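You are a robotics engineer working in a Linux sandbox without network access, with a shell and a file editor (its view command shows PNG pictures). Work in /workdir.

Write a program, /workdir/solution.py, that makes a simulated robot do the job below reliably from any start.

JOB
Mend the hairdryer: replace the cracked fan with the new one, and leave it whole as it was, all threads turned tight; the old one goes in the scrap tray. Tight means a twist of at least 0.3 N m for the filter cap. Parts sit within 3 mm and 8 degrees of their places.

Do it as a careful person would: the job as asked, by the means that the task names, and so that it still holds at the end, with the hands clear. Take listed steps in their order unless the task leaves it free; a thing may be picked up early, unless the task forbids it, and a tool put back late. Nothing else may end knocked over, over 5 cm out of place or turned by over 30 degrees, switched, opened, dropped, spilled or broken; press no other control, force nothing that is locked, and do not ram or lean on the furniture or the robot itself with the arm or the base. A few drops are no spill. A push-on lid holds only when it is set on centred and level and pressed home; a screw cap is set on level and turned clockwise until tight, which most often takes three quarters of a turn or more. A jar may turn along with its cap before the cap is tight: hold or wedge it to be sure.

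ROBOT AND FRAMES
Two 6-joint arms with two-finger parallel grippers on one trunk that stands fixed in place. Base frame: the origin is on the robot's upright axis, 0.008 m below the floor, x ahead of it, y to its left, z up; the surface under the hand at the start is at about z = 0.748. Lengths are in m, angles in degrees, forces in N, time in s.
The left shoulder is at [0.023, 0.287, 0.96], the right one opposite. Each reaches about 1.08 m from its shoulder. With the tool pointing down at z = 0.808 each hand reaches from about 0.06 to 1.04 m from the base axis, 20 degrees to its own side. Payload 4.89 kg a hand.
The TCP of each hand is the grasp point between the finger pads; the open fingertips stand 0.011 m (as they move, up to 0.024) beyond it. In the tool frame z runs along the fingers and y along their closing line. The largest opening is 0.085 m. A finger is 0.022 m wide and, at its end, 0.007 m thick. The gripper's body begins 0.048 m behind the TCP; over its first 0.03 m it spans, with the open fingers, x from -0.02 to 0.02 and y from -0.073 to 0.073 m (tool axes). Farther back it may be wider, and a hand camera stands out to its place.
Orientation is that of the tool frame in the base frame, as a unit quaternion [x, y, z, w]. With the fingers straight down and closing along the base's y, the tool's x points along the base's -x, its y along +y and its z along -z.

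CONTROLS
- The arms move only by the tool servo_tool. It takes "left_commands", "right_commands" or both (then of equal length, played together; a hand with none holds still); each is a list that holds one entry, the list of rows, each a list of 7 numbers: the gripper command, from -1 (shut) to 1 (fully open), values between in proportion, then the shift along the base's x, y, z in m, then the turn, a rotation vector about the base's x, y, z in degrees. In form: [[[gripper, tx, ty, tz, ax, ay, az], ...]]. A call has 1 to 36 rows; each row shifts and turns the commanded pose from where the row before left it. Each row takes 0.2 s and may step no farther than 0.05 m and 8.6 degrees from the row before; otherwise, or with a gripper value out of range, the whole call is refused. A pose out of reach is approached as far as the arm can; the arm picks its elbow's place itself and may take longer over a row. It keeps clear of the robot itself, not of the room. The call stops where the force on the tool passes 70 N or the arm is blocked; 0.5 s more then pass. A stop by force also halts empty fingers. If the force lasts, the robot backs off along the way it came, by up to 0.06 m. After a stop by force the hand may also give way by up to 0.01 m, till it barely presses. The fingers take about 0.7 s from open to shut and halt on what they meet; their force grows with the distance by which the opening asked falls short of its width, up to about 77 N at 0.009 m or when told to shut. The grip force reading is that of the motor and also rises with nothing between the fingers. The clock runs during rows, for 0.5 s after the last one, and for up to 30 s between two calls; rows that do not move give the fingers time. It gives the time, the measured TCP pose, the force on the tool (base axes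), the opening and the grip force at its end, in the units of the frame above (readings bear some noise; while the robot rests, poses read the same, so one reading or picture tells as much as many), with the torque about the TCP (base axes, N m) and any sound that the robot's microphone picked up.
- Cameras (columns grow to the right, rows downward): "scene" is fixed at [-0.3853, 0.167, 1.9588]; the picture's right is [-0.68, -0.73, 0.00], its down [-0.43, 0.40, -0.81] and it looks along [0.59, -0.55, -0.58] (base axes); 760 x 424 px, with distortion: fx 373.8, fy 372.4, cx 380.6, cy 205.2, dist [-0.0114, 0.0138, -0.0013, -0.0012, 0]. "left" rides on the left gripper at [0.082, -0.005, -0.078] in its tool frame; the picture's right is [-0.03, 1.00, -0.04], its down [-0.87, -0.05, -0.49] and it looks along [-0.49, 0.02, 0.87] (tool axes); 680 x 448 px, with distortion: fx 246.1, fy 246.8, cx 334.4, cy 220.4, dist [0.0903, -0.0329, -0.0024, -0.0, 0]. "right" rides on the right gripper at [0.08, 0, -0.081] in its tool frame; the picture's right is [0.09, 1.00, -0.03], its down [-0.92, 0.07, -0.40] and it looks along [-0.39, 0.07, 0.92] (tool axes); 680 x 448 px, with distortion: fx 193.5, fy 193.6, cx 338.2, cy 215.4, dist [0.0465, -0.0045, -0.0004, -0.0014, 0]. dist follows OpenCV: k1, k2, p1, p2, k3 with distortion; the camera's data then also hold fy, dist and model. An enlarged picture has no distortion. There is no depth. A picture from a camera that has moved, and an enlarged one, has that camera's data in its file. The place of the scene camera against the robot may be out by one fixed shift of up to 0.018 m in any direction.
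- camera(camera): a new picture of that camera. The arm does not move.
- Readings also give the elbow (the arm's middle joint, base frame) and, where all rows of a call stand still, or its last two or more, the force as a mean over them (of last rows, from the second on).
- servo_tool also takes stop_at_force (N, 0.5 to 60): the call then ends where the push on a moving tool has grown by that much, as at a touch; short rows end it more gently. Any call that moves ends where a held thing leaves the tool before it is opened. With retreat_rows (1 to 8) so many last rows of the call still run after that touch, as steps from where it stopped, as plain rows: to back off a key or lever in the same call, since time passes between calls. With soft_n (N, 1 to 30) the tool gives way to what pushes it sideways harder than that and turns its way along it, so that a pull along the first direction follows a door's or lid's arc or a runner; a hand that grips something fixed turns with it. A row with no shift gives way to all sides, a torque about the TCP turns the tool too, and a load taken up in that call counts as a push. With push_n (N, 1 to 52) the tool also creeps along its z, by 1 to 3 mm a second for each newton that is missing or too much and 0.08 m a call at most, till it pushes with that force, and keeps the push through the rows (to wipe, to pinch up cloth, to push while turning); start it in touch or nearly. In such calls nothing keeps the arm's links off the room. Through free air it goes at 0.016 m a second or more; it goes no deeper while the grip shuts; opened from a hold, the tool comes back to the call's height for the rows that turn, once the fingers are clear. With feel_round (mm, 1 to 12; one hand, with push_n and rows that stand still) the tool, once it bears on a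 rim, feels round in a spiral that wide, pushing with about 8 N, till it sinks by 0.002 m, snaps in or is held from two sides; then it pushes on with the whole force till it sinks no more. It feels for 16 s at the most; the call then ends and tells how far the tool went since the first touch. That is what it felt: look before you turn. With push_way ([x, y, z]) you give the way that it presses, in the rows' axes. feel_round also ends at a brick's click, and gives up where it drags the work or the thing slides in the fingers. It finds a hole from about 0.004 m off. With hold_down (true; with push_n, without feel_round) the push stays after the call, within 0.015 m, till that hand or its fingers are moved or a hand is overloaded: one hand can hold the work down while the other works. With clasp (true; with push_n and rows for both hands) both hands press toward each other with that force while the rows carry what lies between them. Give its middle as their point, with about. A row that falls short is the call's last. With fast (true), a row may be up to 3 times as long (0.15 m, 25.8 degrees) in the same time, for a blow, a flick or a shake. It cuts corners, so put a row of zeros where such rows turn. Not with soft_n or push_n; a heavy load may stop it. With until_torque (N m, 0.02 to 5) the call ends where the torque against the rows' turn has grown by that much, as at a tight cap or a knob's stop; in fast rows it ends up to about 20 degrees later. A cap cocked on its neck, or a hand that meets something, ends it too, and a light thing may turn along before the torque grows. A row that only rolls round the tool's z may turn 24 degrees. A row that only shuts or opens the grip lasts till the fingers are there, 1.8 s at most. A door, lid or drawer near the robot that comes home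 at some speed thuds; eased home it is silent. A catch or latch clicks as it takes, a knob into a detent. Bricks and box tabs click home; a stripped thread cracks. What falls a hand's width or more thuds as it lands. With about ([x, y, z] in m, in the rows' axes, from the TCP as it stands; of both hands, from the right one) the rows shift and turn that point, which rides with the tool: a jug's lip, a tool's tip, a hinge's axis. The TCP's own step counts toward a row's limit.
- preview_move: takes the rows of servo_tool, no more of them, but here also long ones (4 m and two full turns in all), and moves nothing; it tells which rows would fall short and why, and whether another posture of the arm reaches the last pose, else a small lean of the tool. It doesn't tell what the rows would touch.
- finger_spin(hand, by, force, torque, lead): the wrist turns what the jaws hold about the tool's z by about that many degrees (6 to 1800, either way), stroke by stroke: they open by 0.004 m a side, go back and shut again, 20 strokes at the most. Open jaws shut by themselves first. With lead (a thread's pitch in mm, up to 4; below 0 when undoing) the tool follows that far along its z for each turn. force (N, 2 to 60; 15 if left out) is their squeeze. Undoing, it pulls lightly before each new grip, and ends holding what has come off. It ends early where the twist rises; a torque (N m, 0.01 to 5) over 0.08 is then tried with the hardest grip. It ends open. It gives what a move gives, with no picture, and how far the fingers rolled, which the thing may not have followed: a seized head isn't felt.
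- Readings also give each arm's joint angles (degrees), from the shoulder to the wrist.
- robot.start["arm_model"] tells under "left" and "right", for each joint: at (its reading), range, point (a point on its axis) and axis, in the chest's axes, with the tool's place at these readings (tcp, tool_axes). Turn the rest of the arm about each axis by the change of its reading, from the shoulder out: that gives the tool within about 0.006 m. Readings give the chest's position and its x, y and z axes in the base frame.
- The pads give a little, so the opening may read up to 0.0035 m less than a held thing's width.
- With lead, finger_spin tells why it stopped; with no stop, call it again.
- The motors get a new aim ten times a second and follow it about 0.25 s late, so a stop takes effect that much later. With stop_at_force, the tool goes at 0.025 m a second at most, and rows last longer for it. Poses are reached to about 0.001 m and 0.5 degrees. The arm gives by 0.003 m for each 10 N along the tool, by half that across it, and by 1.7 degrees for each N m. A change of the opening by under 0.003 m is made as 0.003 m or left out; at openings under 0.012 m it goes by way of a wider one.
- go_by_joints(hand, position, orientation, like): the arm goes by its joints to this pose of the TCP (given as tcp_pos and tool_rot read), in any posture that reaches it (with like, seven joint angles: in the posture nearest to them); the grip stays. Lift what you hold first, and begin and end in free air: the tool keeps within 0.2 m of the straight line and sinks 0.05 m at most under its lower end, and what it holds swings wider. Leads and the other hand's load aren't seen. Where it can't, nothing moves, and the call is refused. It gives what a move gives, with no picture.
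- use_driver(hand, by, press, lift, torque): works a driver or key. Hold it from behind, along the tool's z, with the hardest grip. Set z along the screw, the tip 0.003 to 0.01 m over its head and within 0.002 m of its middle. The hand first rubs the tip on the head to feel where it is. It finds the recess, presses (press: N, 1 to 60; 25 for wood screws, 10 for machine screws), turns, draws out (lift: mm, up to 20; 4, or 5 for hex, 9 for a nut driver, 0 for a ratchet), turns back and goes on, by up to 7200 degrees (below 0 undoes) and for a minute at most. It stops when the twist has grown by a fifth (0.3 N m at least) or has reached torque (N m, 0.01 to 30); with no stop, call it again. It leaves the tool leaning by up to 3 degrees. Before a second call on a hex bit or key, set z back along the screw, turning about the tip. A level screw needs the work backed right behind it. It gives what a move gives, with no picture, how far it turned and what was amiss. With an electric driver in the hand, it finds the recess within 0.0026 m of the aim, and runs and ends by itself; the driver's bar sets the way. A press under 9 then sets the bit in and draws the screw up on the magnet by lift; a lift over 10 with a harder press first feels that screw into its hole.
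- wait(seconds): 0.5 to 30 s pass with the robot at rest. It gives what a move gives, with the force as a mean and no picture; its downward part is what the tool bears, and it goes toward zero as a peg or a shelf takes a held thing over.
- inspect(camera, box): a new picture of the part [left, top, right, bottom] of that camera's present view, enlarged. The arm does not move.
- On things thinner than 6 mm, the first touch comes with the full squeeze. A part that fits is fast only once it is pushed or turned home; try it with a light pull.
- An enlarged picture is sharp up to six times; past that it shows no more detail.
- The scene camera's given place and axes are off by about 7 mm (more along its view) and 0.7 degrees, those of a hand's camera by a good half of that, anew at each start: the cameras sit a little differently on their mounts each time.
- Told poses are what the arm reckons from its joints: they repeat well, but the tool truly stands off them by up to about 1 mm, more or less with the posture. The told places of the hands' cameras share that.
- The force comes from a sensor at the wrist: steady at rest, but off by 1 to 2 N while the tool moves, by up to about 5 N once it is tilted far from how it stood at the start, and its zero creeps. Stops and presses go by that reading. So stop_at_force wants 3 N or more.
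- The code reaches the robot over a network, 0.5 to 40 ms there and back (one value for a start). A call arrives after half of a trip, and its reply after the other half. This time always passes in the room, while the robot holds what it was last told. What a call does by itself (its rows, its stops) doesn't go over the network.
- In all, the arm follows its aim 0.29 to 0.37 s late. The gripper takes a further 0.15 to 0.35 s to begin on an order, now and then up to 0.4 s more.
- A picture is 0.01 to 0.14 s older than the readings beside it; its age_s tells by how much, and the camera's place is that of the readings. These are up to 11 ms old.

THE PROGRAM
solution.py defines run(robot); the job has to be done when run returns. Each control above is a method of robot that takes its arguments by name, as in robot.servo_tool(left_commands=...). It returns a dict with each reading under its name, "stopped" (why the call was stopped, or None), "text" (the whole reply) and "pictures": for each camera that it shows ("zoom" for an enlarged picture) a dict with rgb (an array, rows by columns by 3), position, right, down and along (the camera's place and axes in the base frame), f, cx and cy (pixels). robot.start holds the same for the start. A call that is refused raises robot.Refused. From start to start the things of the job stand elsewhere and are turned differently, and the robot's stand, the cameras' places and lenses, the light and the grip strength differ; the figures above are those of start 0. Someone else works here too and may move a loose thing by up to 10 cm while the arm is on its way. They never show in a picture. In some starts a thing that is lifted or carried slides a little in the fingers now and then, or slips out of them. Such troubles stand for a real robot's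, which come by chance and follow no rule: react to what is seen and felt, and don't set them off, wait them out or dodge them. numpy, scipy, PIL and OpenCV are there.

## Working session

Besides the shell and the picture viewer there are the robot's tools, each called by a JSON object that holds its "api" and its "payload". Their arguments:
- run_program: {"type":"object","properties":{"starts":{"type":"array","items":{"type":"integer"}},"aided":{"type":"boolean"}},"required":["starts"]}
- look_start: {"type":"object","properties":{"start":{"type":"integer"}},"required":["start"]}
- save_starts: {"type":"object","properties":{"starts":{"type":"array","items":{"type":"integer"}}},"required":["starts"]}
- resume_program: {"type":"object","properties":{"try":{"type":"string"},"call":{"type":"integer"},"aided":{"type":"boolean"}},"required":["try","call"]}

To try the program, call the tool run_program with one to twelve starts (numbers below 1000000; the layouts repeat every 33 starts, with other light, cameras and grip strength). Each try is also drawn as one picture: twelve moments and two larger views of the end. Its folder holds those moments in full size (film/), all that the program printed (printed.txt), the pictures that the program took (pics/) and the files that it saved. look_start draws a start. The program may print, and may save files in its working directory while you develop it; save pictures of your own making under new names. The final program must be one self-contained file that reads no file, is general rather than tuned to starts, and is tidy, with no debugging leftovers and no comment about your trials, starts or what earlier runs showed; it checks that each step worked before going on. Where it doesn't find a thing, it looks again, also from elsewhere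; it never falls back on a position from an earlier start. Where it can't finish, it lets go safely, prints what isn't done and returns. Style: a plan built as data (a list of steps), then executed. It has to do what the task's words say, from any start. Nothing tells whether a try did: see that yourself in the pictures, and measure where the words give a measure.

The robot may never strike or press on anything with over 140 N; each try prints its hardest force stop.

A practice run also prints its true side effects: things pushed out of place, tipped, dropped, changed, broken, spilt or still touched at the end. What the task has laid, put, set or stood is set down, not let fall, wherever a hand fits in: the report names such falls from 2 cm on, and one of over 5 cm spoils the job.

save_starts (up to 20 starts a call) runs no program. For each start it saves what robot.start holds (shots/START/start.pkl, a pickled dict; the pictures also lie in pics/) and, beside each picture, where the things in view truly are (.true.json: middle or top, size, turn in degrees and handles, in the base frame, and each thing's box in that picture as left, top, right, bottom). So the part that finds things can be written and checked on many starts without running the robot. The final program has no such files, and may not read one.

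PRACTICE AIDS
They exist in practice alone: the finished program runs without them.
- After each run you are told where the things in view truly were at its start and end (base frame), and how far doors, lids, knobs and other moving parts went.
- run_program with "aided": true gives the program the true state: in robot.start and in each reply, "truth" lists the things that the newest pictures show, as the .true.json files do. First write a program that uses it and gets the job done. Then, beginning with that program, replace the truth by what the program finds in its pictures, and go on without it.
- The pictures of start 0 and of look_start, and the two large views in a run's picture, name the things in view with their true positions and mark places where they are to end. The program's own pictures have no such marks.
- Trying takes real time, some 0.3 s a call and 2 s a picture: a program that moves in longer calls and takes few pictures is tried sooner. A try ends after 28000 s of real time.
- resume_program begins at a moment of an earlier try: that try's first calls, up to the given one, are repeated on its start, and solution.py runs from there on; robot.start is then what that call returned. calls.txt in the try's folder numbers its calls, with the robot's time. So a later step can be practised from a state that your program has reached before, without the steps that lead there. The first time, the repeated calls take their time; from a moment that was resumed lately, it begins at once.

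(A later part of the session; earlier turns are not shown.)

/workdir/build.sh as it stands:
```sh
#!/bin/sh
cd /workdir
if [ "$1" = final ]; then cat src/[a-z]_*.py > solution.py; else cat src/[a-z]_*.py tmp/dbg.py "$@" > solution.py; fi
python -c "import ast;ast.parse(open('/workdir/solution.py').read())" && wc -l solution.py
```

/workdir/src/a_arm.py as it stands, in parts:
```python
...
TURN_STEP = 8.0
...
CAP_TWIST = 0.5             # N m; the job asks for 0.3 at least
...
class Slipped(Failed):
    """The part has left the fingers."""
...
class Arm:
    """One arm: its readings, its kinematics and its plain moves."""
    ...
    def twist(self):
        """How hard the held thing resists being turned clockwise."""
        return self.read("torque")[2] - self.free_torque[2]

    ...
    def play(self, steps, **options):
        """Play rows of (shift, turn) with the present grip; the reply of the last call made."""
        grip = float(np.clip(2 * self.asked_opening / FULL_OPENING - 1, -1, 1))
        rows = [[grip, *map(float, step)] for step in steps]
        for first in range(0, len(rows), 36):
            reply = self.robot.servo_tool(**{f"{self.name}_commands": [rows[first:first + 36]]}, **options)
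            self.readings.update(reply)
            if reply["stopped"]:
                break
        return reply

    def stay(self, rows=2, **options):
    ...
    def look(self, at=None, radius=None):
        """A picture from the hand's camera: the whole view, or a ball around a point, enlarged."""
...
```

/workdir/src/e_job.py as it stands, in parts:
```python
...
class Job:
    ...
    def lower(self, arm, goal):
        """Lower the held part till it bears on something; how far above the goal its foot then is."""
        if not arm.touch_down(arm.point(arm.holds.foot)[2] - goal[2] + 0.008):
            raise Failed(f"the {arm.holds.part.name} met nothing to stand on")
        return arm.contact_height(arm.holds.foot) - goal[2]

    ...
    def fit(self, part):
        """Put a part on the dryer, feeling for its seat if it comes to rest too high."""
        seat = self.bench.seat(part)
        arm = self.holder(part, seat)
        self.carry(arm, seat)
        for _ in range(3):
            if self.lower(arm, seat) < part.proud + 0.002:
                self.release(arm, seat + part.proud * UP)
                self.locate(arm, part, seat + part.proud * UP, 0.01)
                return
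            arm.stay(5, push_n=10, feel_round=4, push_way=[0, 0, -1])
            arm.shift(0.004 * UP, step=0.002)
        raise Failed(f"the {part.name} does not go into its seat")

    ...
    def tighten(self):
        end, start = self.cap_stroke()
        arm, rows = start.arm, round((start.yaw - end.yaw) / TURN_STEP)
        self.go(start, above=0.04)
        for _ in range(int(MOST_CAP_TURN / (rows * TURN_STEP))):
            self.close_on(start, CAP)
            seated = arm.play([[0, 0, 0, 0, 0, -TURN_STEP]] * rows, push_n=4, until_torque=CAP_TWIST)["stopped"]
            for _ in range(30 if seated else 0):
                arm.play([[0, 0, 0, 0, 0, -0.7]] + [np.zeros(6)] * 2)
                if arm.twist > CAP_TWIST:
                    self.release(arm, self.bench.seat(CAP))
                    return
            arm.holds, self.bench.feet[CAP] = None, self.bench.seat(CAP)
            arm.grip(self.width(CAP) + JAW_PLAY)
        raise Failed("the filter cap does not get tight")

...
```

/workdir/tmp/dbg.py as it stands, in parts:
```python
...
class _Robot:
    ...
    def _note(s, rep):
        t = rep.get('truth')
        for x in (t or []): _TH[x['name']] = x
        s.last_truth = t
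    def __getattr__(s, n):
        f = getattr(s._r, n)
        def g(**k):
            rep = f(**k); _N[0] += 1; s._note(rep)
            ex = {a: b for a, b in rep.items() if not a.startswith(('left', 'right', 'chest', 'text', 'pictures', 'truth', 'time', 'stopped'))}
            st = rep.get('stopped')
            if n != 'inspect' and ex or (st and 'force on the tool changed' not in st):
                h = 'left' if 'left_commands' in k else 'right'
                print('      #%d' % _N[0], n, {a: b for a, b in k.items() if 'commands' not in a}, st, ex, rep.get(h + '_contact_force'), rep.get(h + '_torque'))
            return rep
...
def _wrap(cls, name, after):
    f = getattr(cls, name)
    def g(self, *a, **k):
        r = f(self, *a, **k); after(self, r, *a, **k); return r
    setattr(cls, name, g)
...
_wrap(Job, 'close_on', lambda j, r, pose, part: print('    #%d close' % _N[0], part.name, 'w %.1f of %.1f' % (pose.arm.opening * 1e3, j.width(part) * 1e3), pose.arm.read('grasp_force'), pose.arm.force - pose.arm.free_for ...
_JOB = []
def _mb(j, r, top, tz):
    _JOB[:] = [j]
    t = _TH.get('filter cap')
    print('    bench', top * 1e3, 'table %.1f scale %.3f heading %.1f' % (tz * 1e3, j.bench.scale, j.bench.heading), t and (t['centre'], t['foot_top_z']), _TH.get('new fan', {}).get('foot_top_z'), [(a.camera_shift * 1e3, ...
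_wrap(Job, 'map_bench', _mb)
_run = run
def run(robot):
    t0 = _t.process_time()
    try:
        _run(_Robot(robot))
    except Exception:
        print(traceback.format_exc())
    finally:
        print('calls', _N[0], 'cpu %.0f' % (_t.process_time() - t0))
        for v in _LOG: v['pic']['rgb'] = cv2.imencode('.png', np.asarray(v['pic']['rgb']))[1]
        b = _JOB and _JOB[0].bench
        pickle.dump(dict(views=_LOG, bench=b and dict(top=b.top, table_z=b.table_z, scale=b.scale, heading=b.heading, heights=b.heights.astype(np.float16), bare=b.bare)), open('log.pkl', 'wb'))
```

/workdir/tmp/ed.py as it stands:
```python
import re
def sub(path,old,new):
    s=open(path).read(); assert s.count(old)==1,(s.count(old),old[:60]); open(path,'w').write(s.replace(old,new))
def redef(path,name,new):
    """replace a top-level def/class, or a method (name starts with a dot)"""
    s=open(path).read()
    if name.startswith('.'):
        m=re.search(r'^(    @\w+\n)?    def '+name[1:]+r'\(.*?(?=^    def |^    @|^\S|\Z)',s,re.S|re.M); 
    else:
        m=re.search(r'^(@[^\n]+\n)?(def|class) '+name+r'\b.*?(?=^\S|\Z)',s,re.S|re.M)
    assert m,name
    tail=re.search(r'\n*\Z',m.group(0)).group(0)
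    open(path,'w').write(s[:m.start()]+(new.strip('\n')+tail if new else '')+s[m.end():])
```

View /workdir/tmp/a.png

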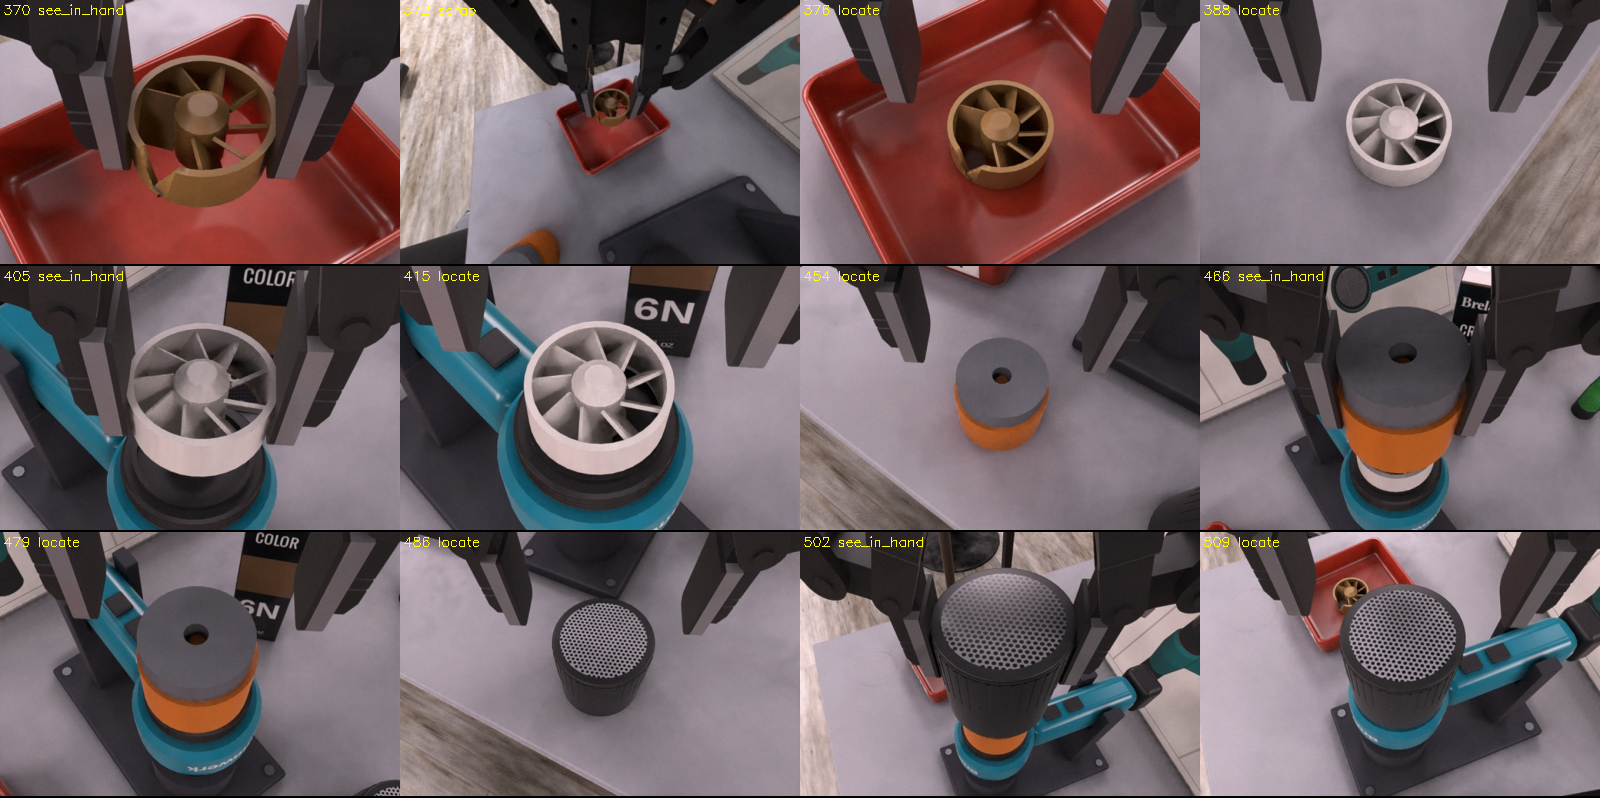

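```bash
cd /workdir && python - <<'E'
import sys; sys.path.insert(0,'/workdir/tmp')
from ed import *
A='/workdir/src/a_arm.py'; J='/workdir/src/e_job.py'
sub(A,'''            self.readings.update(reply)
''','''            self.readings.update(reply)
            if self.holds and self.opening < self.holds.width - 0.004:
                hold, self.holds = self.holds, None
                raise Slipped(f"the {hold.part.name} slipped out of the fingers")
''')
sub(J,'''        for _ in range(3):
            if self.lower(arm, seat)''','''        for reach in (1, 2, 3, 4):
            if self.lower(arm, seat)''')
sub(J,'feel_round=4','feel_round=reach')
sub(J,'''arm.play([[0, 0, 0, 0, 0, -TURN_STEP]] * rows, push_n=4, until_torque=CAP_TWIST)''','''arm.play([[0, 0, 0, 0, 0, -TURN_STEP / 3]] * 3 * rows, push_n=4, until_torque=0.15)''')
G='/workdir/tmp/dbg.py'
sub(G,"""        for x in (t or []): _TH[x['name']] = x
""","""        for x in (t or []):
            o = _TH.get(x['name']); held = [a.holds.part.name for a in (_JOB[0].arms if _JOB else []) if a.holds]
            if 'fan guard' in held: held.append('lint filter')
            if o and 'centre' in x and 'box' not in x['name'] and 'can' not in x['name'] and x['name'] not in held and np.linalg.norm(np.subtract(x['centre'], o['centre'])) > 0.008:
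                print('      #%d MOVED' % _N[0], x['name'], o['centre'], '->', x['centre'], 'tilt', x['tilt'])
            _TH[x['name']] = x
""")
sub(G,"if n != 'inspect' and ex","if n == 'servo_tool' and ex")
sub(G,'''        print(traceback.format_exc())
''','''        print(traceback.format_exc()[-700:])
        for a in (_JOB[0].arms if _JOB else []): a.look()
        print({k: (v['centre'], v['tilt']) for k, v in _TH.items() if 'fan' in k or 'filter' in k})
''')
sub(G,"""_run = run
""","""_run = run
import builtins, io
_OUT = io.StringIO()
def print(*a): builtins.print(*a, file=_OUT)
""")
sub(G,"""        for v in _LOG: v['pic']""","""        open('log.txt', 'w').write(_OUT.getvalue())
        builtins.print('\\n'.join(l[:170] for l in _OUT.getvalue().split('\\n') if any(k in l for k in ('MOVED', 'Failed', 'Slipped', 'Error', 'calls', 'rouble', 'done')) and 'raise' not in l))
        for v in _LOG: v['pic']""")
sub(G,"_JOB = []\n","""_JOB = []
_wrap(Job, 'release', lambda j, r, arm, foot: None)
_tw = Arm.twist.fget
Arm.twist = property(lambda a: (print('      twist %.2f' % _tw(a)), _tw(a))[1])
""")
E
./build.sh
```

```text
1368 solution.py
```

{"api": "run_program", "payload": {"starts": [1,2,3,4,5,6,7,8,9,10,15,25], "aided": true}}

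```text
start 1: the program ran to its end; ended at 538 s after 437 calls; force stops 0; side effects: none; picture: runs/021_start1/film.png
truly, at the start (base frame, m): new fan middle [0.719, -0.124, 0.758], turned -26.0 degrees; filter cap middle [0.819, -0.051, 0.902], turned -94.0 degrees; scrap tray inside top [0.83, 0.111, 0.753], turned -77.0 degrees; blue hair spike middle [0.717, -0.388, 0.793], turned -40.0 degrees; display head middle [0.802, -0.501, 0.853], turned -52.0 degrees; green hair spike middle [0.804, -0.341, 0.788], turned -76.0 degrees; yellow hair spike middle [0.861, -0.393, 0.795], turned -90.0 degrees; hair color box middle [0.911, -0.254, 0.826], turned -79.0 degrees; orange hair spike middle [0.876, -0.333, 0.782], turned -96.0 degrees
truly, at the end (base frame, m): fan guard middle [0.724, -0.236, 0.766], turned -104.0 degrees; lint filter middle [0.724, -0.236, 0.783], turned -104.0 degrees; new fan middle [0.719, -0.124, 0.758], turned -26.0 degrees; filter cap middle [0.709, 0.019, 0.776], turned 31.0 degrees; cracked fan middle [0.819, -0.052, 0.899], turned -93.0 degrees; scrap tray inside top [0.83, 0.111, 0.753], turned -77.0 degrees; scrap tray middle [0.83, 0.111, 0.762], turned -77.0 degrees; cordless hairdryer middle [0.877, -0.055, 0.83], turned -93.0 degrees; dryer leaflet middle [1.103, -0.096, 0.874], turned -85.0 degrees
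<run_path>.Failed: the fan guard is not to be found
calls 437 cpu 23

start 2: the program ran to its end; ended at 589 s after 446 calls; force stops 0; side effects: none; picture: runs/021_start2/film.png
truly, at the start (base frame, m): new fan middle [0.682, -0.048, 0.754], turned 137.0 degrees; filter cap middle [0.749, 0.113, 0.899], turned -88.0 degrees; scrap tray inside top [0.748, 0.307, 0.748], turned -82.0 degrees; hair color box middle [0.642, -0.165, 0.822], turned 157.0 degrees; blue hair spike middle [0.661, -0.232, 0.792], turned -56.0 degrees; display head middle [0.72, -0.388, 0.857], turned -81.0 degrees; green hair spike middle [0.699, -0.116, 0.787], turned -75.0 degrees; silver shampoo bottle middle [0.808, -0.075, 0.839], turned 70.0 degrees; yellow hair spike middle [0.804, -0.189, 0.794], turned -130.0 degrees; orange hair spike middle [0.845, -0.136, 0.78], turned -57.0 degrees; cordless hairdryer middle [0.808, 0.115, 0.826], turned -88.0 degrees; scrap tray middle [0.748, 0.307, 0.758], turned -82.0 degrees
truly, at the end (base frame, m): fan guard middle [0.641, 0.062, 0.762], turned -79.0 degrees; lint filter middle [0.641, 0.062, 0.779], turned -76.0 degrees; new fan middle [0.682, -0.048, 0.754], turned 137.0 degrees; filter cap middle [0.64, 0.197, 0.772], turned 22.0 degrees; cracked fan middle [0.75, 0.113, 0.896], turned -88.0 degrees; scrap tray inside top [0.748, 0.307, 0.748], turned -82.0 degrees; scrap tray middle [0.748, 0.307, 0.758], turned -82.0 degrees; cordless hairdryer middle [0.808, 0.115, 0.826], turned -88.0 degrees; dryer leaflet middle [1.051, 0.097, 0.871], turned -89.0 degrees; display head middle [0.72, -0.388, 0.857], turned -81.0 degrees
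<run_path>.Failed: the fan guard is not to be found
calls 446 cpu 25

start 3: the program ran to its end; ended at 318 s after 218 calls; force stops 0; side effects: none; picture: runs/021_start3/film.png
truly, at the start (base frame, m): new fan middle [0.706, -0.16, 0.742], turned -152.0 degrees; filter cap middle [0.792, -0.026, 0.888], turned -93.0 degrees; scrap tray inside top [0.807, 0.133, 0.737], turned -86.0 degrees; blue hair spike middle [0.663, -0.331, 0.779], turned -145.0 degrees; green hair spike middle [0.737, -0.265, 0.774], turned -124.0 degrees; hair color box middle [0.855, -0.171, 0.81], turned -150.0 degrees; orange hair spike middle [0.805, -0.247, 0.768], turned -48.0 degrees; scrap tray middle [0.807, 0.133, 0.746], turned -86.0 degrees; cordless hairdryer middle [0.851, -0.029, 0.815], turned -93.0 degrees; display head middle [0.79, -0.501, 0.843], turned -97.0 degrees
truly, at the end (base frame, m): fan guard middle [0.793, -0.026, 0.89], turned -92.0 degrees; lint filter middle [0.793, -0.027, 0.907], turned -92.0 degrees; new fan middle [0.706, -0.16, 0.742], turned -152.0 degrees; filter cap middle [0.741, 0.038, 0.78], turned 166.0 degrees; scrap tray inside top [0.807, 0.133, 0.737], turned -86.0 degrees; cordless hairdryer middle [0.852, -0.029, 0.815], turned -92.0 degrees; scrap tray middle [0.807, 0.133, 0.746], turned -86.0 degrees; hair color box middle [0.855, -0.171, 0.81], turned -150.0 degrees; green hair spike middle [0.737, -0.265, 0.774], turned -124.0 degrees; orange hair spike middle [0.805, -0.247, 0.768], turned -48.0 degrees; blue hair spike middle [0.663, -0.331, 0.779], turned -145.0 degrees; dryer leaflet middle [1.081, -0.005, 0.87], turned -93.0 degrees
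<run_path>.Slipped: the filter cap slipped out of the fingers
      #218 MOVED filter cap [0.737, 0.039, 0.787] -> [0.741, 0.038, 0.78] tilt 131
calls 218 cpu 15

start 4: the program ran to its end; ended at 668 s after 484 calls; force stops 0; side effects: none; picture: runs/021_start4/film.png
truly, at the start (base frame, m): new fan middle [0.754, -0.247, 0.756], turned -53.0 degrees; filter cap middle [0.781, -0.133, 0.898], turned -93.0 degrees; scrap tray inside top [0.817, 0.017, 0.751], turned -86.0 degrees; green hair spike middle [0.7, -0.383, 0.786], turned -130.0 degrees; blue hair spike middle [0.674, -0.489, 0.791], turned -69.0 degrees; cordless hairdryer middle [0.839, -0.136, 0.827], turned -93.0 degrees; scrap tray middle [0.817, 0.017, 0.76], turned -86.0 degrees; yellow hair spike middle [0.814, -0.423, 0.793], turned -102.0 degrees; display head middle [0.807, -0.581, 0.852], turned -85.0 degrees
truly, at the end (base frame, m): fan guard middle [0.657, -0.183, 0.764], turned -91.0 degrees; lint filter middle [0.658, -0.183, 0.781], turned -91.0 degrees; new fan middle [0.754, -0.247, 0.756], turned -53.0 degrees; filter cap middle [0.671, -0.048, 0.774], turned 153.0 degrees; cracked fan middle [0.781, -0.133, 0.895], turned -92.0 degrees; scrap tray inside top [0.817, 0.017, 0.751], turned -86.0 degrees; scrap tray middle [0.817, 0.017, 0.76], turned -86.0 degrees; cordless hairdryer middle [0.839, -0.135, 0.827], turned -92.0 degrees; dryer leaflet middle [1.071, -0.187, 0.873], turned -89.0 degrees; blue hair spike middle [0.674, -0.489, 0.791], turned -69.0 degrees; green hair spike middle [0.7, -0.383, 0.786], turned -130.0 degrees
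<run_path>.Failed: the fan guard is not to be found
calls 484 cpu 24

start 5: the program ran to its end; ended at 998 s after 628 calls; force stops 0; side effects: none; picture: runs/021_start5/film.png
truly, at the start (base frame, m): new fan middle [0.687, -0.166, 0.739], turned 54.0 degrees; filter cap middle [0.737, -0.082, 0.882], turned -90.0 degrees; scrap tray inside top [0.768, 0.082, 0.734], turned -99.0 degrees; green hair spike middle [0.743, -0.293, 0.774], turned -110.0 degrees; scalp massager middle [0.82, -0.222, 0.809], turned -23.0 degrees; blue hair spike middle [0.734, -0.415, 0.779], turned -72.0 degrees; cordless hairdryer middle [0.795, -0.081, 0.81], turned -90.0 degrees; display head middle [0.747, -0.589, 0.847], turned -72.0 degrees
truly, at the end (base frame, m): new fan middle [0.737, -0.081, 0.879], turned 60.0 degrees; filter cap middle [0.737, -0.081, 0.882], turned -71.0 degrees; cracked fan middle [0.768, 0.079, 0.743], turned -70.0 degrees; scrap tray inside top [0.768, 0.082, 0.734], turned -99.0 degrees
calls 628 cpu 23

start 6: the program ran to its end; ended at 491 s after 328 calls; force stops 0; side effects: dryer fan old is still touched; picture: runs/021_start6/film.png
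truly, at the start (base frame, m): new fan middle [0.75, -0.015, 0.746], turned 81.0 degrees; filter cap middle [0.835, 0.147, 0.897], turned -85.0 degrees; scrap tray inside top [0.858, 0.32, 0.74], turned -71.0 degrees
truly, at the end (base frame, m): fan guard middle [0.727, 0.097, 0.754], turned -82.0 degrees; lint filter middle [0.727, 0.097, 0.772], turned -82.0 degrees; new fan middle [0.75, -0.015, 0.746], turned 81.0 degrees; filter cap middle [0.727, 0.232, 0.765], turned 155.0 degrees; cracked fan middle [0.837, 0.147, 0.913], turned -85.0 degrees; scrap tray inside top [0.858, 0.32, 0.74], turned -71.0 degrees; cordless hairdryer middle [0.897, 0.152, 0.821], turned -85.0 degrees; hair spray can middle [0.923, 0.0, 0.841], turned -106.0 degrees; dryer leaflet middle [1.142, 0.175, 0.877], turned -85.0 degrees; scrap tray middle [0.858, 0.32, 0.749], turned -71.0 degrees; orange hair spike middle [0.927, -0.083, 0.77], turned -36.0 degrees; green hair spike middle [0.826, -0.075, 0.776], turned -72.0 degrees; yellow hair spike middle [0.894, -0.15, 0.782], turned -111.0 degrees; blue hair spike middle [0.806, -0.154, 0.781], turned -87.0 degrees
<run_path>.Failed: no hand has room to set the cracked fan down
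calls 328 cpu 18

start 7: the program ran to its end; ended at 503 s after 382 calls; force stops 0; side effects: none; picture: runs/021_start7/film.png
truly, at the start (base frame, m): new fan middle [0.735, -0.188, 0.748], turned 1.0 degrees; filter cap middle [0.779, -0.114, 0.888], turned -94.0 degrees; scrap tray inside top [0.817, 0.042, 0.742], turned -84.0 degrees; hair color box middle [0.646, -0.3, 0.816], turned -14.0 degrees; display head middle [0.713, -0.545, 0.85], turned -60.0 degrees; blue hair spike middle [0.677, -0.367, 0.786], turned -72.0 degrees; hair spray can middle [0.802, -0.286, 0.844], turned -176.0 degrees; green hair spike middle [0.734, -0.348, 0.781], turned -91.0 degrees; yellow hair spike middle [0.799, -0.395, 0.788], turned -149.0 degrees; hair color box middle [0.864, -0.475, 0.816], turned -134.0 degrees; orange hair spike middle [0.844, -0.368, 0.775], turned -54.0 degrees; cordless hairdryer middle [0.835, -0.118, 0.818], turned -94.0 degrees
truly, at the end (base frame, m): fan guard middle [0.684, 0.091, 0.756], turned -87.0 degrees; lint filter middle [0.685, 0.091, 0.772], turned -87.0 degrees; new fan middle [0.735, -0.188, 0.748], turned 1.0 degrees; filter cap middle [0.668, -0.028, 0.765], turned 152.0 degrees; cracked fan middle [0.779, -0.114, 0.885], turned -94.0 degrees; scrap tray inside top [0.817, 0.042, 0.742], turned -84.0 degrees; hair spray can middle [0.802, -0.286, 0.844], turned -176.0 degrees; orange hair spike middle [0.844, -0.368, 0.775], turned -54.0 degrees; hair color box middle [0.864, -0.475, 0.816], turned -134.0 degrees; yellow hair spike middle [0.799, -0.395, 0.788], turned -149.0 degrees; cordless hairdryer middle [0.836, -0.118, 0.818], turned -94.0 degrees; green hair spike middle [0.734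, -0.348, 0.781], turned -91.0 degrees; dryer leaflet middle [1.043, -0.147, 0.867], turned -95.0 degrees; hair color box middle [0.646, -0.3, 0.816], turned -14.0 degrees; blue hair spike middle [0.677, -0.367, 0.786], turned -72.0 degrees; display head middle [0.713, -0.545, 0.85], turned -60.0 degrees
<run_path>.Failed: the fan guard is not to be found
calls 382 cpu 22

start 8: the program ran to its end; ended at 704 s after 510 calls; force stops 0; side effects: none; picture: runs/021_start8/film.png
truly, at the start (base frame, m): new fan middle [0.678, -0.068, 0.752], turned -30.0 degrees; filter cap middle [0.749, -0.171, 0.898], turned -96.0 degrees; scrap tray inside top [0.807, -0.021, 0.746], turned -100.0 degrees; green hair spike middle [0.657, -0.371, 0.783], turned -70.0 degrees; blue hair spike middle [0.637, -0.464, 0.788], turned -127.0 degrees; cordless hairdryer middle [0.807, -0.177, 0.824], turned -96.0 degrees; scrap tray middle [0.807, -0.021, 0.756], turned -100.0 degrees
truly, at the end (base frame, m): fan guard middle [0.624, -0.221, 0.76], turned -97.0 degrees; lint filter middle [0.624, -0.221, 0.777], turned -97.0 degrees; new fan middle [0.678, -0.068, 0.752], turned -30.0 degrees; filter cap middle [0.759, -0.31, 0.77], turned -112.0 degrees; cracked fan middle [0.749, -0.17, 0.895], turned -96.0 degrees; scrap tray inside top [0.807, -0.021, 0.746], turned -100.0 degrees; scrap tray middle [0.807, -0.021, 0.756], turned -100.0 degrees; cordless hairdryer middle [0.808, -0.177, 0.824], turned -96.0 degrees; dryer leaflet middle [1.028, -0.199, 0.865], turned -95.0 degrees; blue hair spike middle [0.637, -0.464, 0.788], turned -127.0 degrees; green hair spike middle [0.657, -0.371, 0.783], turned -70.0 degrees
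<run_path>.Failed: the fan guard is not to be found
calls 510 cpu 25

start 9: the program ran to its end; ended at 742 s after 456 calls; force stops 0; side effects: dryer guard is still touched; picture: runs/021_start9/film.png
truly, at the start (base frame, m): new fan middle [0.726, 0.116, 0.747], turned -177.0 degrees; filter cap middle [0.781, 0.003, 0.887], turned -87.0 degrees; scrap tray inside top [0.832, -0.118, 0.741], turned -116.0 degrees; silver shampoo bottle middle [0.661, -0.134, 0.832], turned -169.0 degrees; blue hair spike middle [0.688, -0.306, 0.787], turned -127.0 degrees; cordless hairdryer middle [0.838, 0.006, 0.817], turned -87.0 degrees; scalp massager middle [0.865, 0.136, 0.816], turned 115.0 degrees; green hair spike middle [0.762, -0.229, 0.782], turned -105.0 degrees
truly, at the end (base frame, m): fan guard middle [0.779, 0.007, 0.89], turned -76.0 degrees; lint filter middle [0.779, 0.007, 0.906], turned -82.0 degrees; new fan middle [0.78, 0.007, 0.885], turned 176.0 degrees; filter cap middle [0.672, -0.001, 0.764], turned 145.0 degrees; cracked fan middle [0.83, -0.119, 0.75], turned -52.0 degrees; scrap tray inside top [0.832, -0.118, 0.741], turned -116.0 degrees; cordless hairdryer middle [0.838, 0.006, 0.818], turned -89.0 degrees; scalp massager middle [0.865, 0.136, 0.816], turned 115.0 degrees; silver shampoo bottle middle [0.661, -0.134, 0.832], turned -169.0 degrees; scrap tray middle [0.832, -0.118, 0.751], turned -116.0 degrees; green hair spike middle [0.762, -0.229, 0.782], turned -105.0 degrees; dryer leaflet middle [1.088, -0.008, 0.873], turned -89.0 degrees; yellow hair spike middle [0.822, -0.283, 0.789], turned -82.0 degrees; orange hair spike middle [0.898, -0.269, 0.775], turned -132.0 degrees; blue hair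 spike middle [0.688, -0.306, 0.787], turned -127.0 degrees; silver shampoo bottle middle [0.91, -0.355, 0.832], turned -96.0 degrees
ver shampoo bottle [0.91, -0.355, 0.832] -> [0.661, -0.134, 0.832] tilt 0
      #444 MOVED silver shampoo bottle [0.661, -0.134, 0.832] -> [0.91, -0.355, 0.832] tilt 0
      #445 MOVED silver shampoo bottle [0.91, -0.355, 0.832] -> [0.661, -0.134, 0.832] tilt 0
      #445 MOVED silver shampoo bottle [0.661, -0.134, 0.832] -> [0.91, -0.355, 0.832] tilt 0
      #446 MOVED silver shampoo bottle [0.91, -0.355, 0.832] -> [0.661, -0.134, 0.832] tilt 0
      #446 MOVED silver shampoo bottle [0.661, -0.134, 0.832] -> [0.91, -0.355, 0.832] tilt 0
      #447 MOVED silver shampoo bottle [0.91, -0.355, 0.832] -> [0.661, -0.134, 0.832] tilt 0
      #447 MOVED silver shampoo bottle [0.661, -0.134, 0.832] -> [0.91, -0.355, 0.832] tilt 0
      #448 MOVED silver shampoo bottle [0.91, -0.355, 0.832] -> [0.661, -0.134, 0.832] tilt 0
      #448 MOVED silver shampoo bottle [0.661, -0.134, 0.832] -> [0.91, -0.355, 0.832] tilt 0
      #449 MOVED silver shampoo bottle [0.91, -0.355, 0.832] -> [0.661, -0.134, 0.832] tilt 0
      #449 MOVED silver shampoo bottle [0.661, -0.134, 0.832] -> [0.91, -0.355, 0.832] tilt 0
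      #450 MOVED silver shampoo bottle [0.91, -0.355, 0.832] -> [0.661, -0.134, 0.832] tilt 0
      #450 MOVED silver shampoo bottle [0.661, -0.134, 0.832] -> [0.91, -0.355, 0.832] tilt 0
      #451 MOVED silver shampoo bottle [0.91, -0.355, 0.832] -> [0.661, -0.134, 0.832] tilt 0
      #451 MOVED silver shampoo bottle [0.661, -0.134, 0.832] -> [0.91, -0.355, 0.832] tilt 0
      #452 MOVED silver shampoo bottle [0.91, -0.355, 0.832] -> [0.661, -0.134, 0.832] tilt 0
      #452 MOVED silver shampoo bottle [0.661, -0.134, 0.832] -> [0.91, -0.355, 0.832] tilt 0
      #453 MOVED silver shampoo bottle [0.91, -0.355, 0.832] -> [0.661, -0.134, 0.832] tilt 0
      #453 MOVED silver shampoo bottle [0.661, -0.134, 0.832] -> [0.91, -0.355, 0.832] tilt 0
      #454 MOVED silver shampoo bottle [0.91, -0.355, 0.832] -> [0.661, -0.134, 0.832] tilt 0
      #454 MOVED silver shampoo bottle [0.661, -0.134, 0.832] -> [0.91, -0.355, 0.832] tilt 0
<run_path>.Failed: the fan guard does not go into its seat
      #455 MOVED silver shampoo bottle [0.91, -0.355, 0.832] -> [0.661, -0.134, 0.832] tilt 0
      #455 MOVED silver shampoo bottle [0.661, -0.134, 0.832] -> [0.91, -0.355, 0.832] tilt 0
      #456 MOVED silver shampoo bottle [0.91, -0.355, 0.832] -> [0.661, -0.134, 0.832] tilt 0
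      #456 MOVED silver shampoo bottle [0.661, -0.134, 0.832] -> [0.91, -0.355, 0.832] tilt 0
calls 456 cpu 24

start 10: the program ran to its end; ended at 452 s after 317 calls; force stops 0; side effects: the hand isn't clear of dryer fan; picture: runs/021_start10/film.png
truly, at the start (base frame, m): new fan middle [0.924, -0.071, 0.759], turned -176.0 degrees; filter cap middle [0.792, 0.046, 0.899], turned -87.0 degrees; scrap tray inside top [0.788, 0.203, 0.753], turned -98.0 degrees; disinfectant jar middle [0.705, -0.155, 0.876], turned 163.0 degrees; cordless hairdryer middle [0.849, 0.049, 0.829], turned -87.0 degrees; blue hair spike middle [0.807, -0.264, 0.794], turned -53.0 degrees; green hair spike middle [0.83, -0.178, 0.789], turned -109.0 degrees
truly, at the end (base frame, m): fan guard middle [0.668, 0.115, 0.767], turned -76.0 degrees; lint filter middle [0.668, 0.116, 0.783], turned -76.0 degrees; new fan middle [0.924, -0.071, 0.759], turned -176.0 degrees; filter cap middle [0.682, -0.005, 0.776], turned -87.0 degrees; cracked fan middle [0.786, 0.202, 0.763], turned -68.0 degrees; scrap tray inside top [0.788, 0.203, 0.753], turned -98.0 degrees; green hair spike middle [0.83, -0.178, 0.789], turned -109.0 degrees; cordless hairdryer middle [0.849, 0.049, 0.829], turned -87.0 degrees; orange hair spike middle [0.895, -0.228, 0.783], turned -42.0 degrees; dryer leaflet middle [1.088, 0.057, 0.882], turned -91.0 degrees; yellow hair spike middle [0.885, -0.287, 0.795], turned -125.0 degrees; blue hair spike middle [0.807, -0.264, 0.794], turned -53.0 degrees; disinfectant jar middle [0.705, -0.155, 0.876], turned 163.0 degrees; scrap tray middle [0.788, 0.203, 0.763], turned -98.0 degrees; display head middle [0.878, -0.449, 0.854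], turned -34.0 degrees; mohawk leaflet middle [1.134, -0.41, 0.882], turned -87.0 degrees
<run_path>.Failed: stopped in row 1 (left hand): the arm was blocked (forearm on something outside); the commanded pose is now the measured one
calls 317 cpu 20

start 15: the program ran to its end; ended at 676 s after 546 calls; force stops 0; side effects: none; picture: runs/021_start15/film.png
truly, at the start (base frame, m): new fan middle [0.904, -0.287, 0.756], turned 133.0 degrees; filter cap middle [0.847, -0.195, 0.9], turned -97.0 degrees; scrap tray inside top [0.875, -0.006, 0.75], turned -92.0 degrees; dry shampoo can middle [0.708, -0.264, 0.841], turned 151.0 degrees; silver shampoo bottle middle [0.725, -0.128, 0.841], turned 175.0 degrees; blue hair spike middle [0.723, -0.489, 0.792], turned -151.0 degrees; green hair spike middle [0.782, -0.396, 0.787], turned -43.0 degrees; cordless hairdryer middle [0.905, -0.202, 0.827], turned -97.0 degrees
truly, at the end (base frame, m): fan guard middle [0.707, -0.38, 0.764], turned -147.0 degrees; lint filter middle [0.707, -0.38, 0.78], turned -148.0 degrees; new fan middle [0.847, -0.196, 0.897], turned 150.0 degrees; filter cap middle [0.796, -0.305, 0.774], turned -58.0 degrees; cracked fan middle [0.883, -0.016, 0.76], turned -87.0 degrees; scrap tray inside top [0.875, -0.006, 0.75], turned -92.0 degrees; dry shampoo can middle [0.708, -0.264, 0.841], turned 151.0 degrees; green hair spike middle [0.782, -0.396, 0.787], turned -43.0 degrees; cordless hairdryer middle [0.905, -0.203, 0.827], turned -97.0 degrees; hair color box middle [0.924, -0.53, 0.824], turned 123.0 degrees; orange hair spike middle [0.899, -0.464, 0.781], turned -70.0 degrees; blue hair spike middle [0.723, -0.489, 0.792], turned -151.0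 degrees; yellow hair spike middle [0.822, -0.55, 0.794], turned -144.0 degrees; silver shampoo bottle middle [0.725, -0.128, 0.841], turned 175.0 degrees; display head middle [0.799, -0.69, 0.855], turned -109.0 degrees; dryer leaflet middle [1.144, -0.277, 0.873], turned -94.0 degrees
<run_path>.Failed: the fan guard is not where it was seen
calls 546 cpu 29

start 25: the program ran to its end; ended at 482 s after 344 calls; force stops 0; side effects: none; picture: runs/021_start25/film.png
truly, at the start (base frame, m): new fan middle [0.962, -0.044, 0.758], turned -123.0 degrees; filter cap middle [0.818, 0.075, 0.907], turned -86.0 degrees; scrap tray inside top [0.823, 0.232, 0.752], turned -83.0 degrees; silver shampoo bottle middle [0.767, -0.071, 0.843], turned 95.0 degrees; cordless hairdryer middle [0.879, 0.079, 0.832], turned -86.0 degrees; scrap tray middle [0.823, 0.232, 0.762], turned -83.0 degrees
truly, at the end (base frame, m): fan guard middle [0.709, 0.025, 0.766], turned -87.0 degrees; lint filter middle [0.709, 0.025, 0.784], turned -88.0 degrees; new fan middle [0.962, -0.044, 0.758], turned -123.0 degrees; filter cap middle [0.694, 0.16, 0.777], turned 36.0 degrees; cracked fan middle [0.82, 0.236, 0.762], turned -128.0 degrees; scrap tray inside top [0.823, 0.232, 0.752], turned -83.0 degrees; scrap tray middle [0.823, 0.232, 0.762], turned -83.0 degrees; cordless hairdryer middle [0.879, 0.08, 0.832], turned -86.0 degrees; silver shampoo bottle middle [0.767, -0.071, 0.843], turned 95.0 degrees; dryer leaflet middle [1.129, 0.101, 0.881], turned -87.0 degrees; green hair spike middle [0.843, -0.142, 0.786], turned -45.0 degrees; orange hair spike middle [0.897, -0.154, 0.781], turned -84.0 degrees
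<run_path>.Failed: no hand has room to take the new fan
calls 344 cpu 21
```

```bash
cd /workdir; for s in 3 6 10 25; do echo "=== $s"; grep -v MOVED runs/021_start$s/log.txt | sed -n '/^put the filter cap aside/,$p' | grep -v '^  File\|^    [~a-z]' | cut -c1-260 | tail -22; done
```

```text
=== 3
put the filter cap aside
      #216 servo_tool {} stopped in row 6 (right hand): the held thing left the tool; the commanded pose is now the measured one {'heard': 'thud'} [-0.1, -0.1, -0.1] [0.05, -0.01, 0.01]
, above)
              ~~~~~~~~~^^^^^^^^^^^^^^^^^^^^^^^^^^^^^^^^^^^^^^^^^^^^^^^^^^
<run_path>.Slipped: the filter cap slipped out of the fingers

{'new fan': ([0.706, -0.16, 0.742], 0), 'filter cap': ([0.741, 0.038, 0.78], 131), 'fan guard': ([0.793, -0.026, 0.89], 0), 'lint filter': ([0.793, -0.027, 0.907], 0)}
calls 218 cpu 15
=== 6
    #271 locate left fan guard 0.025 ('vs guess', array([1.1, 0.3, 0. ]), 'vs truth', array([-0.2,  0.5, -0.2]))
    #280 close fan guard w 48.9 of 49.1 30.3 [ 0.2 -0.1  0.3]
    #287 travel left [-110.  -50. -190.] yaw -16 pitch 0 score 22.3
    #288 in hand fan guard match 0.91 tilt 2.0 y 0.1 change [ 0.2  0.  -2.1] vs truth [-0.7 -0.3  2.2] 0
    #292 lower 2.2 [0.2 0.8 0.6]
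    #295 locate left fan guard 0.025 None
    #297 travel left [-110.  -50. -190.] yaw -26 pitch 0 score 24.2
    #300 locate left fan guard 0.015 ('vs guess', array([-0.9, -0. ,  0. ]), 'vs truth', array([-0.4,  0.1, -0.3]))
    #300 locate left fan guard 0.12 ('vs guess', array([ 0.9, -0. ,  0. ]), 'vs truth', array([-0.4,  0.1, -0.3]))
pull the cracked fan off
    #307 travel left [ 99.1   6.1 -67.2] yaw -57 pitch 30 score 17.4
    #314 travel right [  0.    0.  -41.6] yaw 26 pitch 20 score 21.1
    #323 close cracked fan w 40.5 of 41.0 35.8 [-0.1 -0.1 -0.1]
      #324 servo_tool {'stop_at_force': 50} None {'heard': 'pop'} [-0.3, -0.5, -0.2] [0.07, -0.04, 0.01]
lay the cracked fan in the scrap tray
bot(robot))
                                      turned=arm.yaw - arm.bearing(arm.position), touching=to_dryer)],
                   f"set the {hold.part.name} down")
<run_path>.Failed: no hand has room to set the cracked fan down

{'new fan': ([0.75, -0.015, 0.746], 0), 'filter cap': ([0.727, 0.232, 0.765], 0), 'fan guard': ([0.727, 0.097, 0.754], 0), 'lint filter': ([0.727, 0.097, 0.772], 0), 'cracked fan': ([0.837, 0.147, 0.913], 0)}
calls 328 cpu 18
=== 10
    #251 locate left fan guard 0.015 ('vs guess', array([0.7, 0.2, 0. ]), 'vs truth', array([-0. ,  1.1, -0.6]))
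    #251 locate left fan guard 0.12 ('vs guess', array([1. , 0.5, 0. ]), 'vs truth', array([-0. ,  1.1, -0.6]))
pull the cracked fan off
    #258 travel left [ 91.8   5.6 -62.3] yaw -64 pitch 20 score 19.7
    #265 travel right [  0.    0.  -38.6] yaw 22 pitch 20 score 22.8
    #275 close cracked fan w 37.3 of 38.0 71.9 [ 0.6 -0.8  0. ]
      #276 servo_tool {'stop_at_force': 50} None {'heard': 'pop'} [0.7, 0.6, 1.4] [-0.1, 0.13, 0.03]
lay the cracked fan in the scrap tray
    #289 travel right [  -4.1  157.4 -172. ] yaw 41 pitch 20 score 11.5
    #290 in hand cracked fan match 0.92 tilt 1.1 y 0.1 change [-0.8  0.   1.3] vs truth [ 0.9  0.7 -0.4] 0
    #295 lower -0.5 [ 1.  -0.4  2.2]
    #298 locate right cracked fan 0.025 ('vs guess', array([-1.4, -1.3,  0. ]), 'vs truth', array([ 0.5, -0.4,  0.4]))
put the new fan on the shaft
    #308 travel left [ 132.5 -116.4 -176. ] yaw 0 pitch 30 score -3.6
    #310 locate left new fan 0.025 ('vs guess', array([-0.9, -0.8,  0. ]), 'vs truth', array([-0.5, -0.5, -0.6]))
      #314 servo_tool {'stop_at_force': 6.0} None {'the left forearm leant on something, up to 23 N': ''} [-0.5, -0.4, 0.0] [0.09, -0.08, -0.02]
      #315 servo_tool {} stopped in row 1 (left hand): the arm was blocked (forearm on something outside); the commanded pose is now the measured one {'the left forearm leant on something, up to 61 N': '', 'hardest press of base, trunk or arm so far': '54 N', 
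~~~~~~~~~~~^^^^^^^^^^^^^^^^^^^^^^^^^^^^^^^^^^^^^^^^^^^^^^^^^^^^^^^^^^^^^^^^^^^^^
<run_path>.Failed: stopped in row 1 (left hand): the arm was blocked (forearm on something outside); the commanded pose is now the measured one

{'new fan': ([0.924, -0.071, 0.759], 0), 'filter cap': ([0.682, -0.005, 0.776], 0), 'fan guard': ([0.668, 0.115, 0.767], 0), 'lint filter': ([0.668, 0.116, 0.783], 0), 'cracked fan': ([0.786, 0.202, 0.763], 0)}
calls 317 cpu 20
=== 25
    #296 locate left fan guard 0.015 ('vs guess', array([0.7, 0.1, 0. ]), 'vs truth', array([0.3, 0. , 0.1]))
    #296 locate left fan guard 0.12 ('vs guess', array([ 0.7, -0.3,  0. ]), 'vs truth', array([0.3, 0. , 0.1]))
pull the cracked fan off
    #308 travel right [ 98.1   3.4 -66.5] yaw 60 pitch 30 score 16.9
    #315 travel left [  0.    0.  -41.1] yaw -14 pitch 20 score 20.6
    #320 close cracked fan w 39.6 of 40.5 57.3 [-0.4 -0.1  0.3]
      #321 servo_tool {'stop_at_force': 50} None {'heard': 'pop'} [0.7, 0.0, -0.6] [-0.03, 0.04, 0.01]
lay the cracked fan in the scrap tray
    #334 travel left [   5.2  155.5 -183.8] yaw -54 pitch 20 score 9.2
    #335 in hand cracked fan match 0.68 tilt 7.2 y 0.1 change [-5.2  0.   7.8] vs truth [ 4.3 -7.1 -3.6] 4
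    #336 travel left [   5.2  155.5 -183.8] yaw -54 pitch 13 score 14.9
    #337 in hand cracked fan match 0.68 tilt 0.3 y -0.1 change [ 0.1 -0.   0. ] vs truth [ 3.6 -4.8 -5.8] 3
    #339 lower -6.2 [ 0.3 -0.2  0.9]
    #342 locate left cracked fan 0.025 ('vs guess', array([-4.1,  5.6,  0. ]), 'vs truth', array([-0.3,  0.5,  0.1]))
put the new fan on the shaft
recent call last):
    _run(_Robot(robot))
                                ~~~~~~~~~^^^^^^^^^^^^^^^^^^^^^
<run_path>.Failed: no hand has room to take the new fan

{'new fan': ([0.962, -0.044, 0.758], 0), 'filter cap': ([0.694, 0.16, 0.777], 0), 'fan guard': ([0.709, 0.025, 0.766], 0), 'lint filter': ([0.709, 0.025, 0.784], 0), 'cracked fan': ([0.82, 0.236, 0.762], 0)}
calls 344 cpu 21
```

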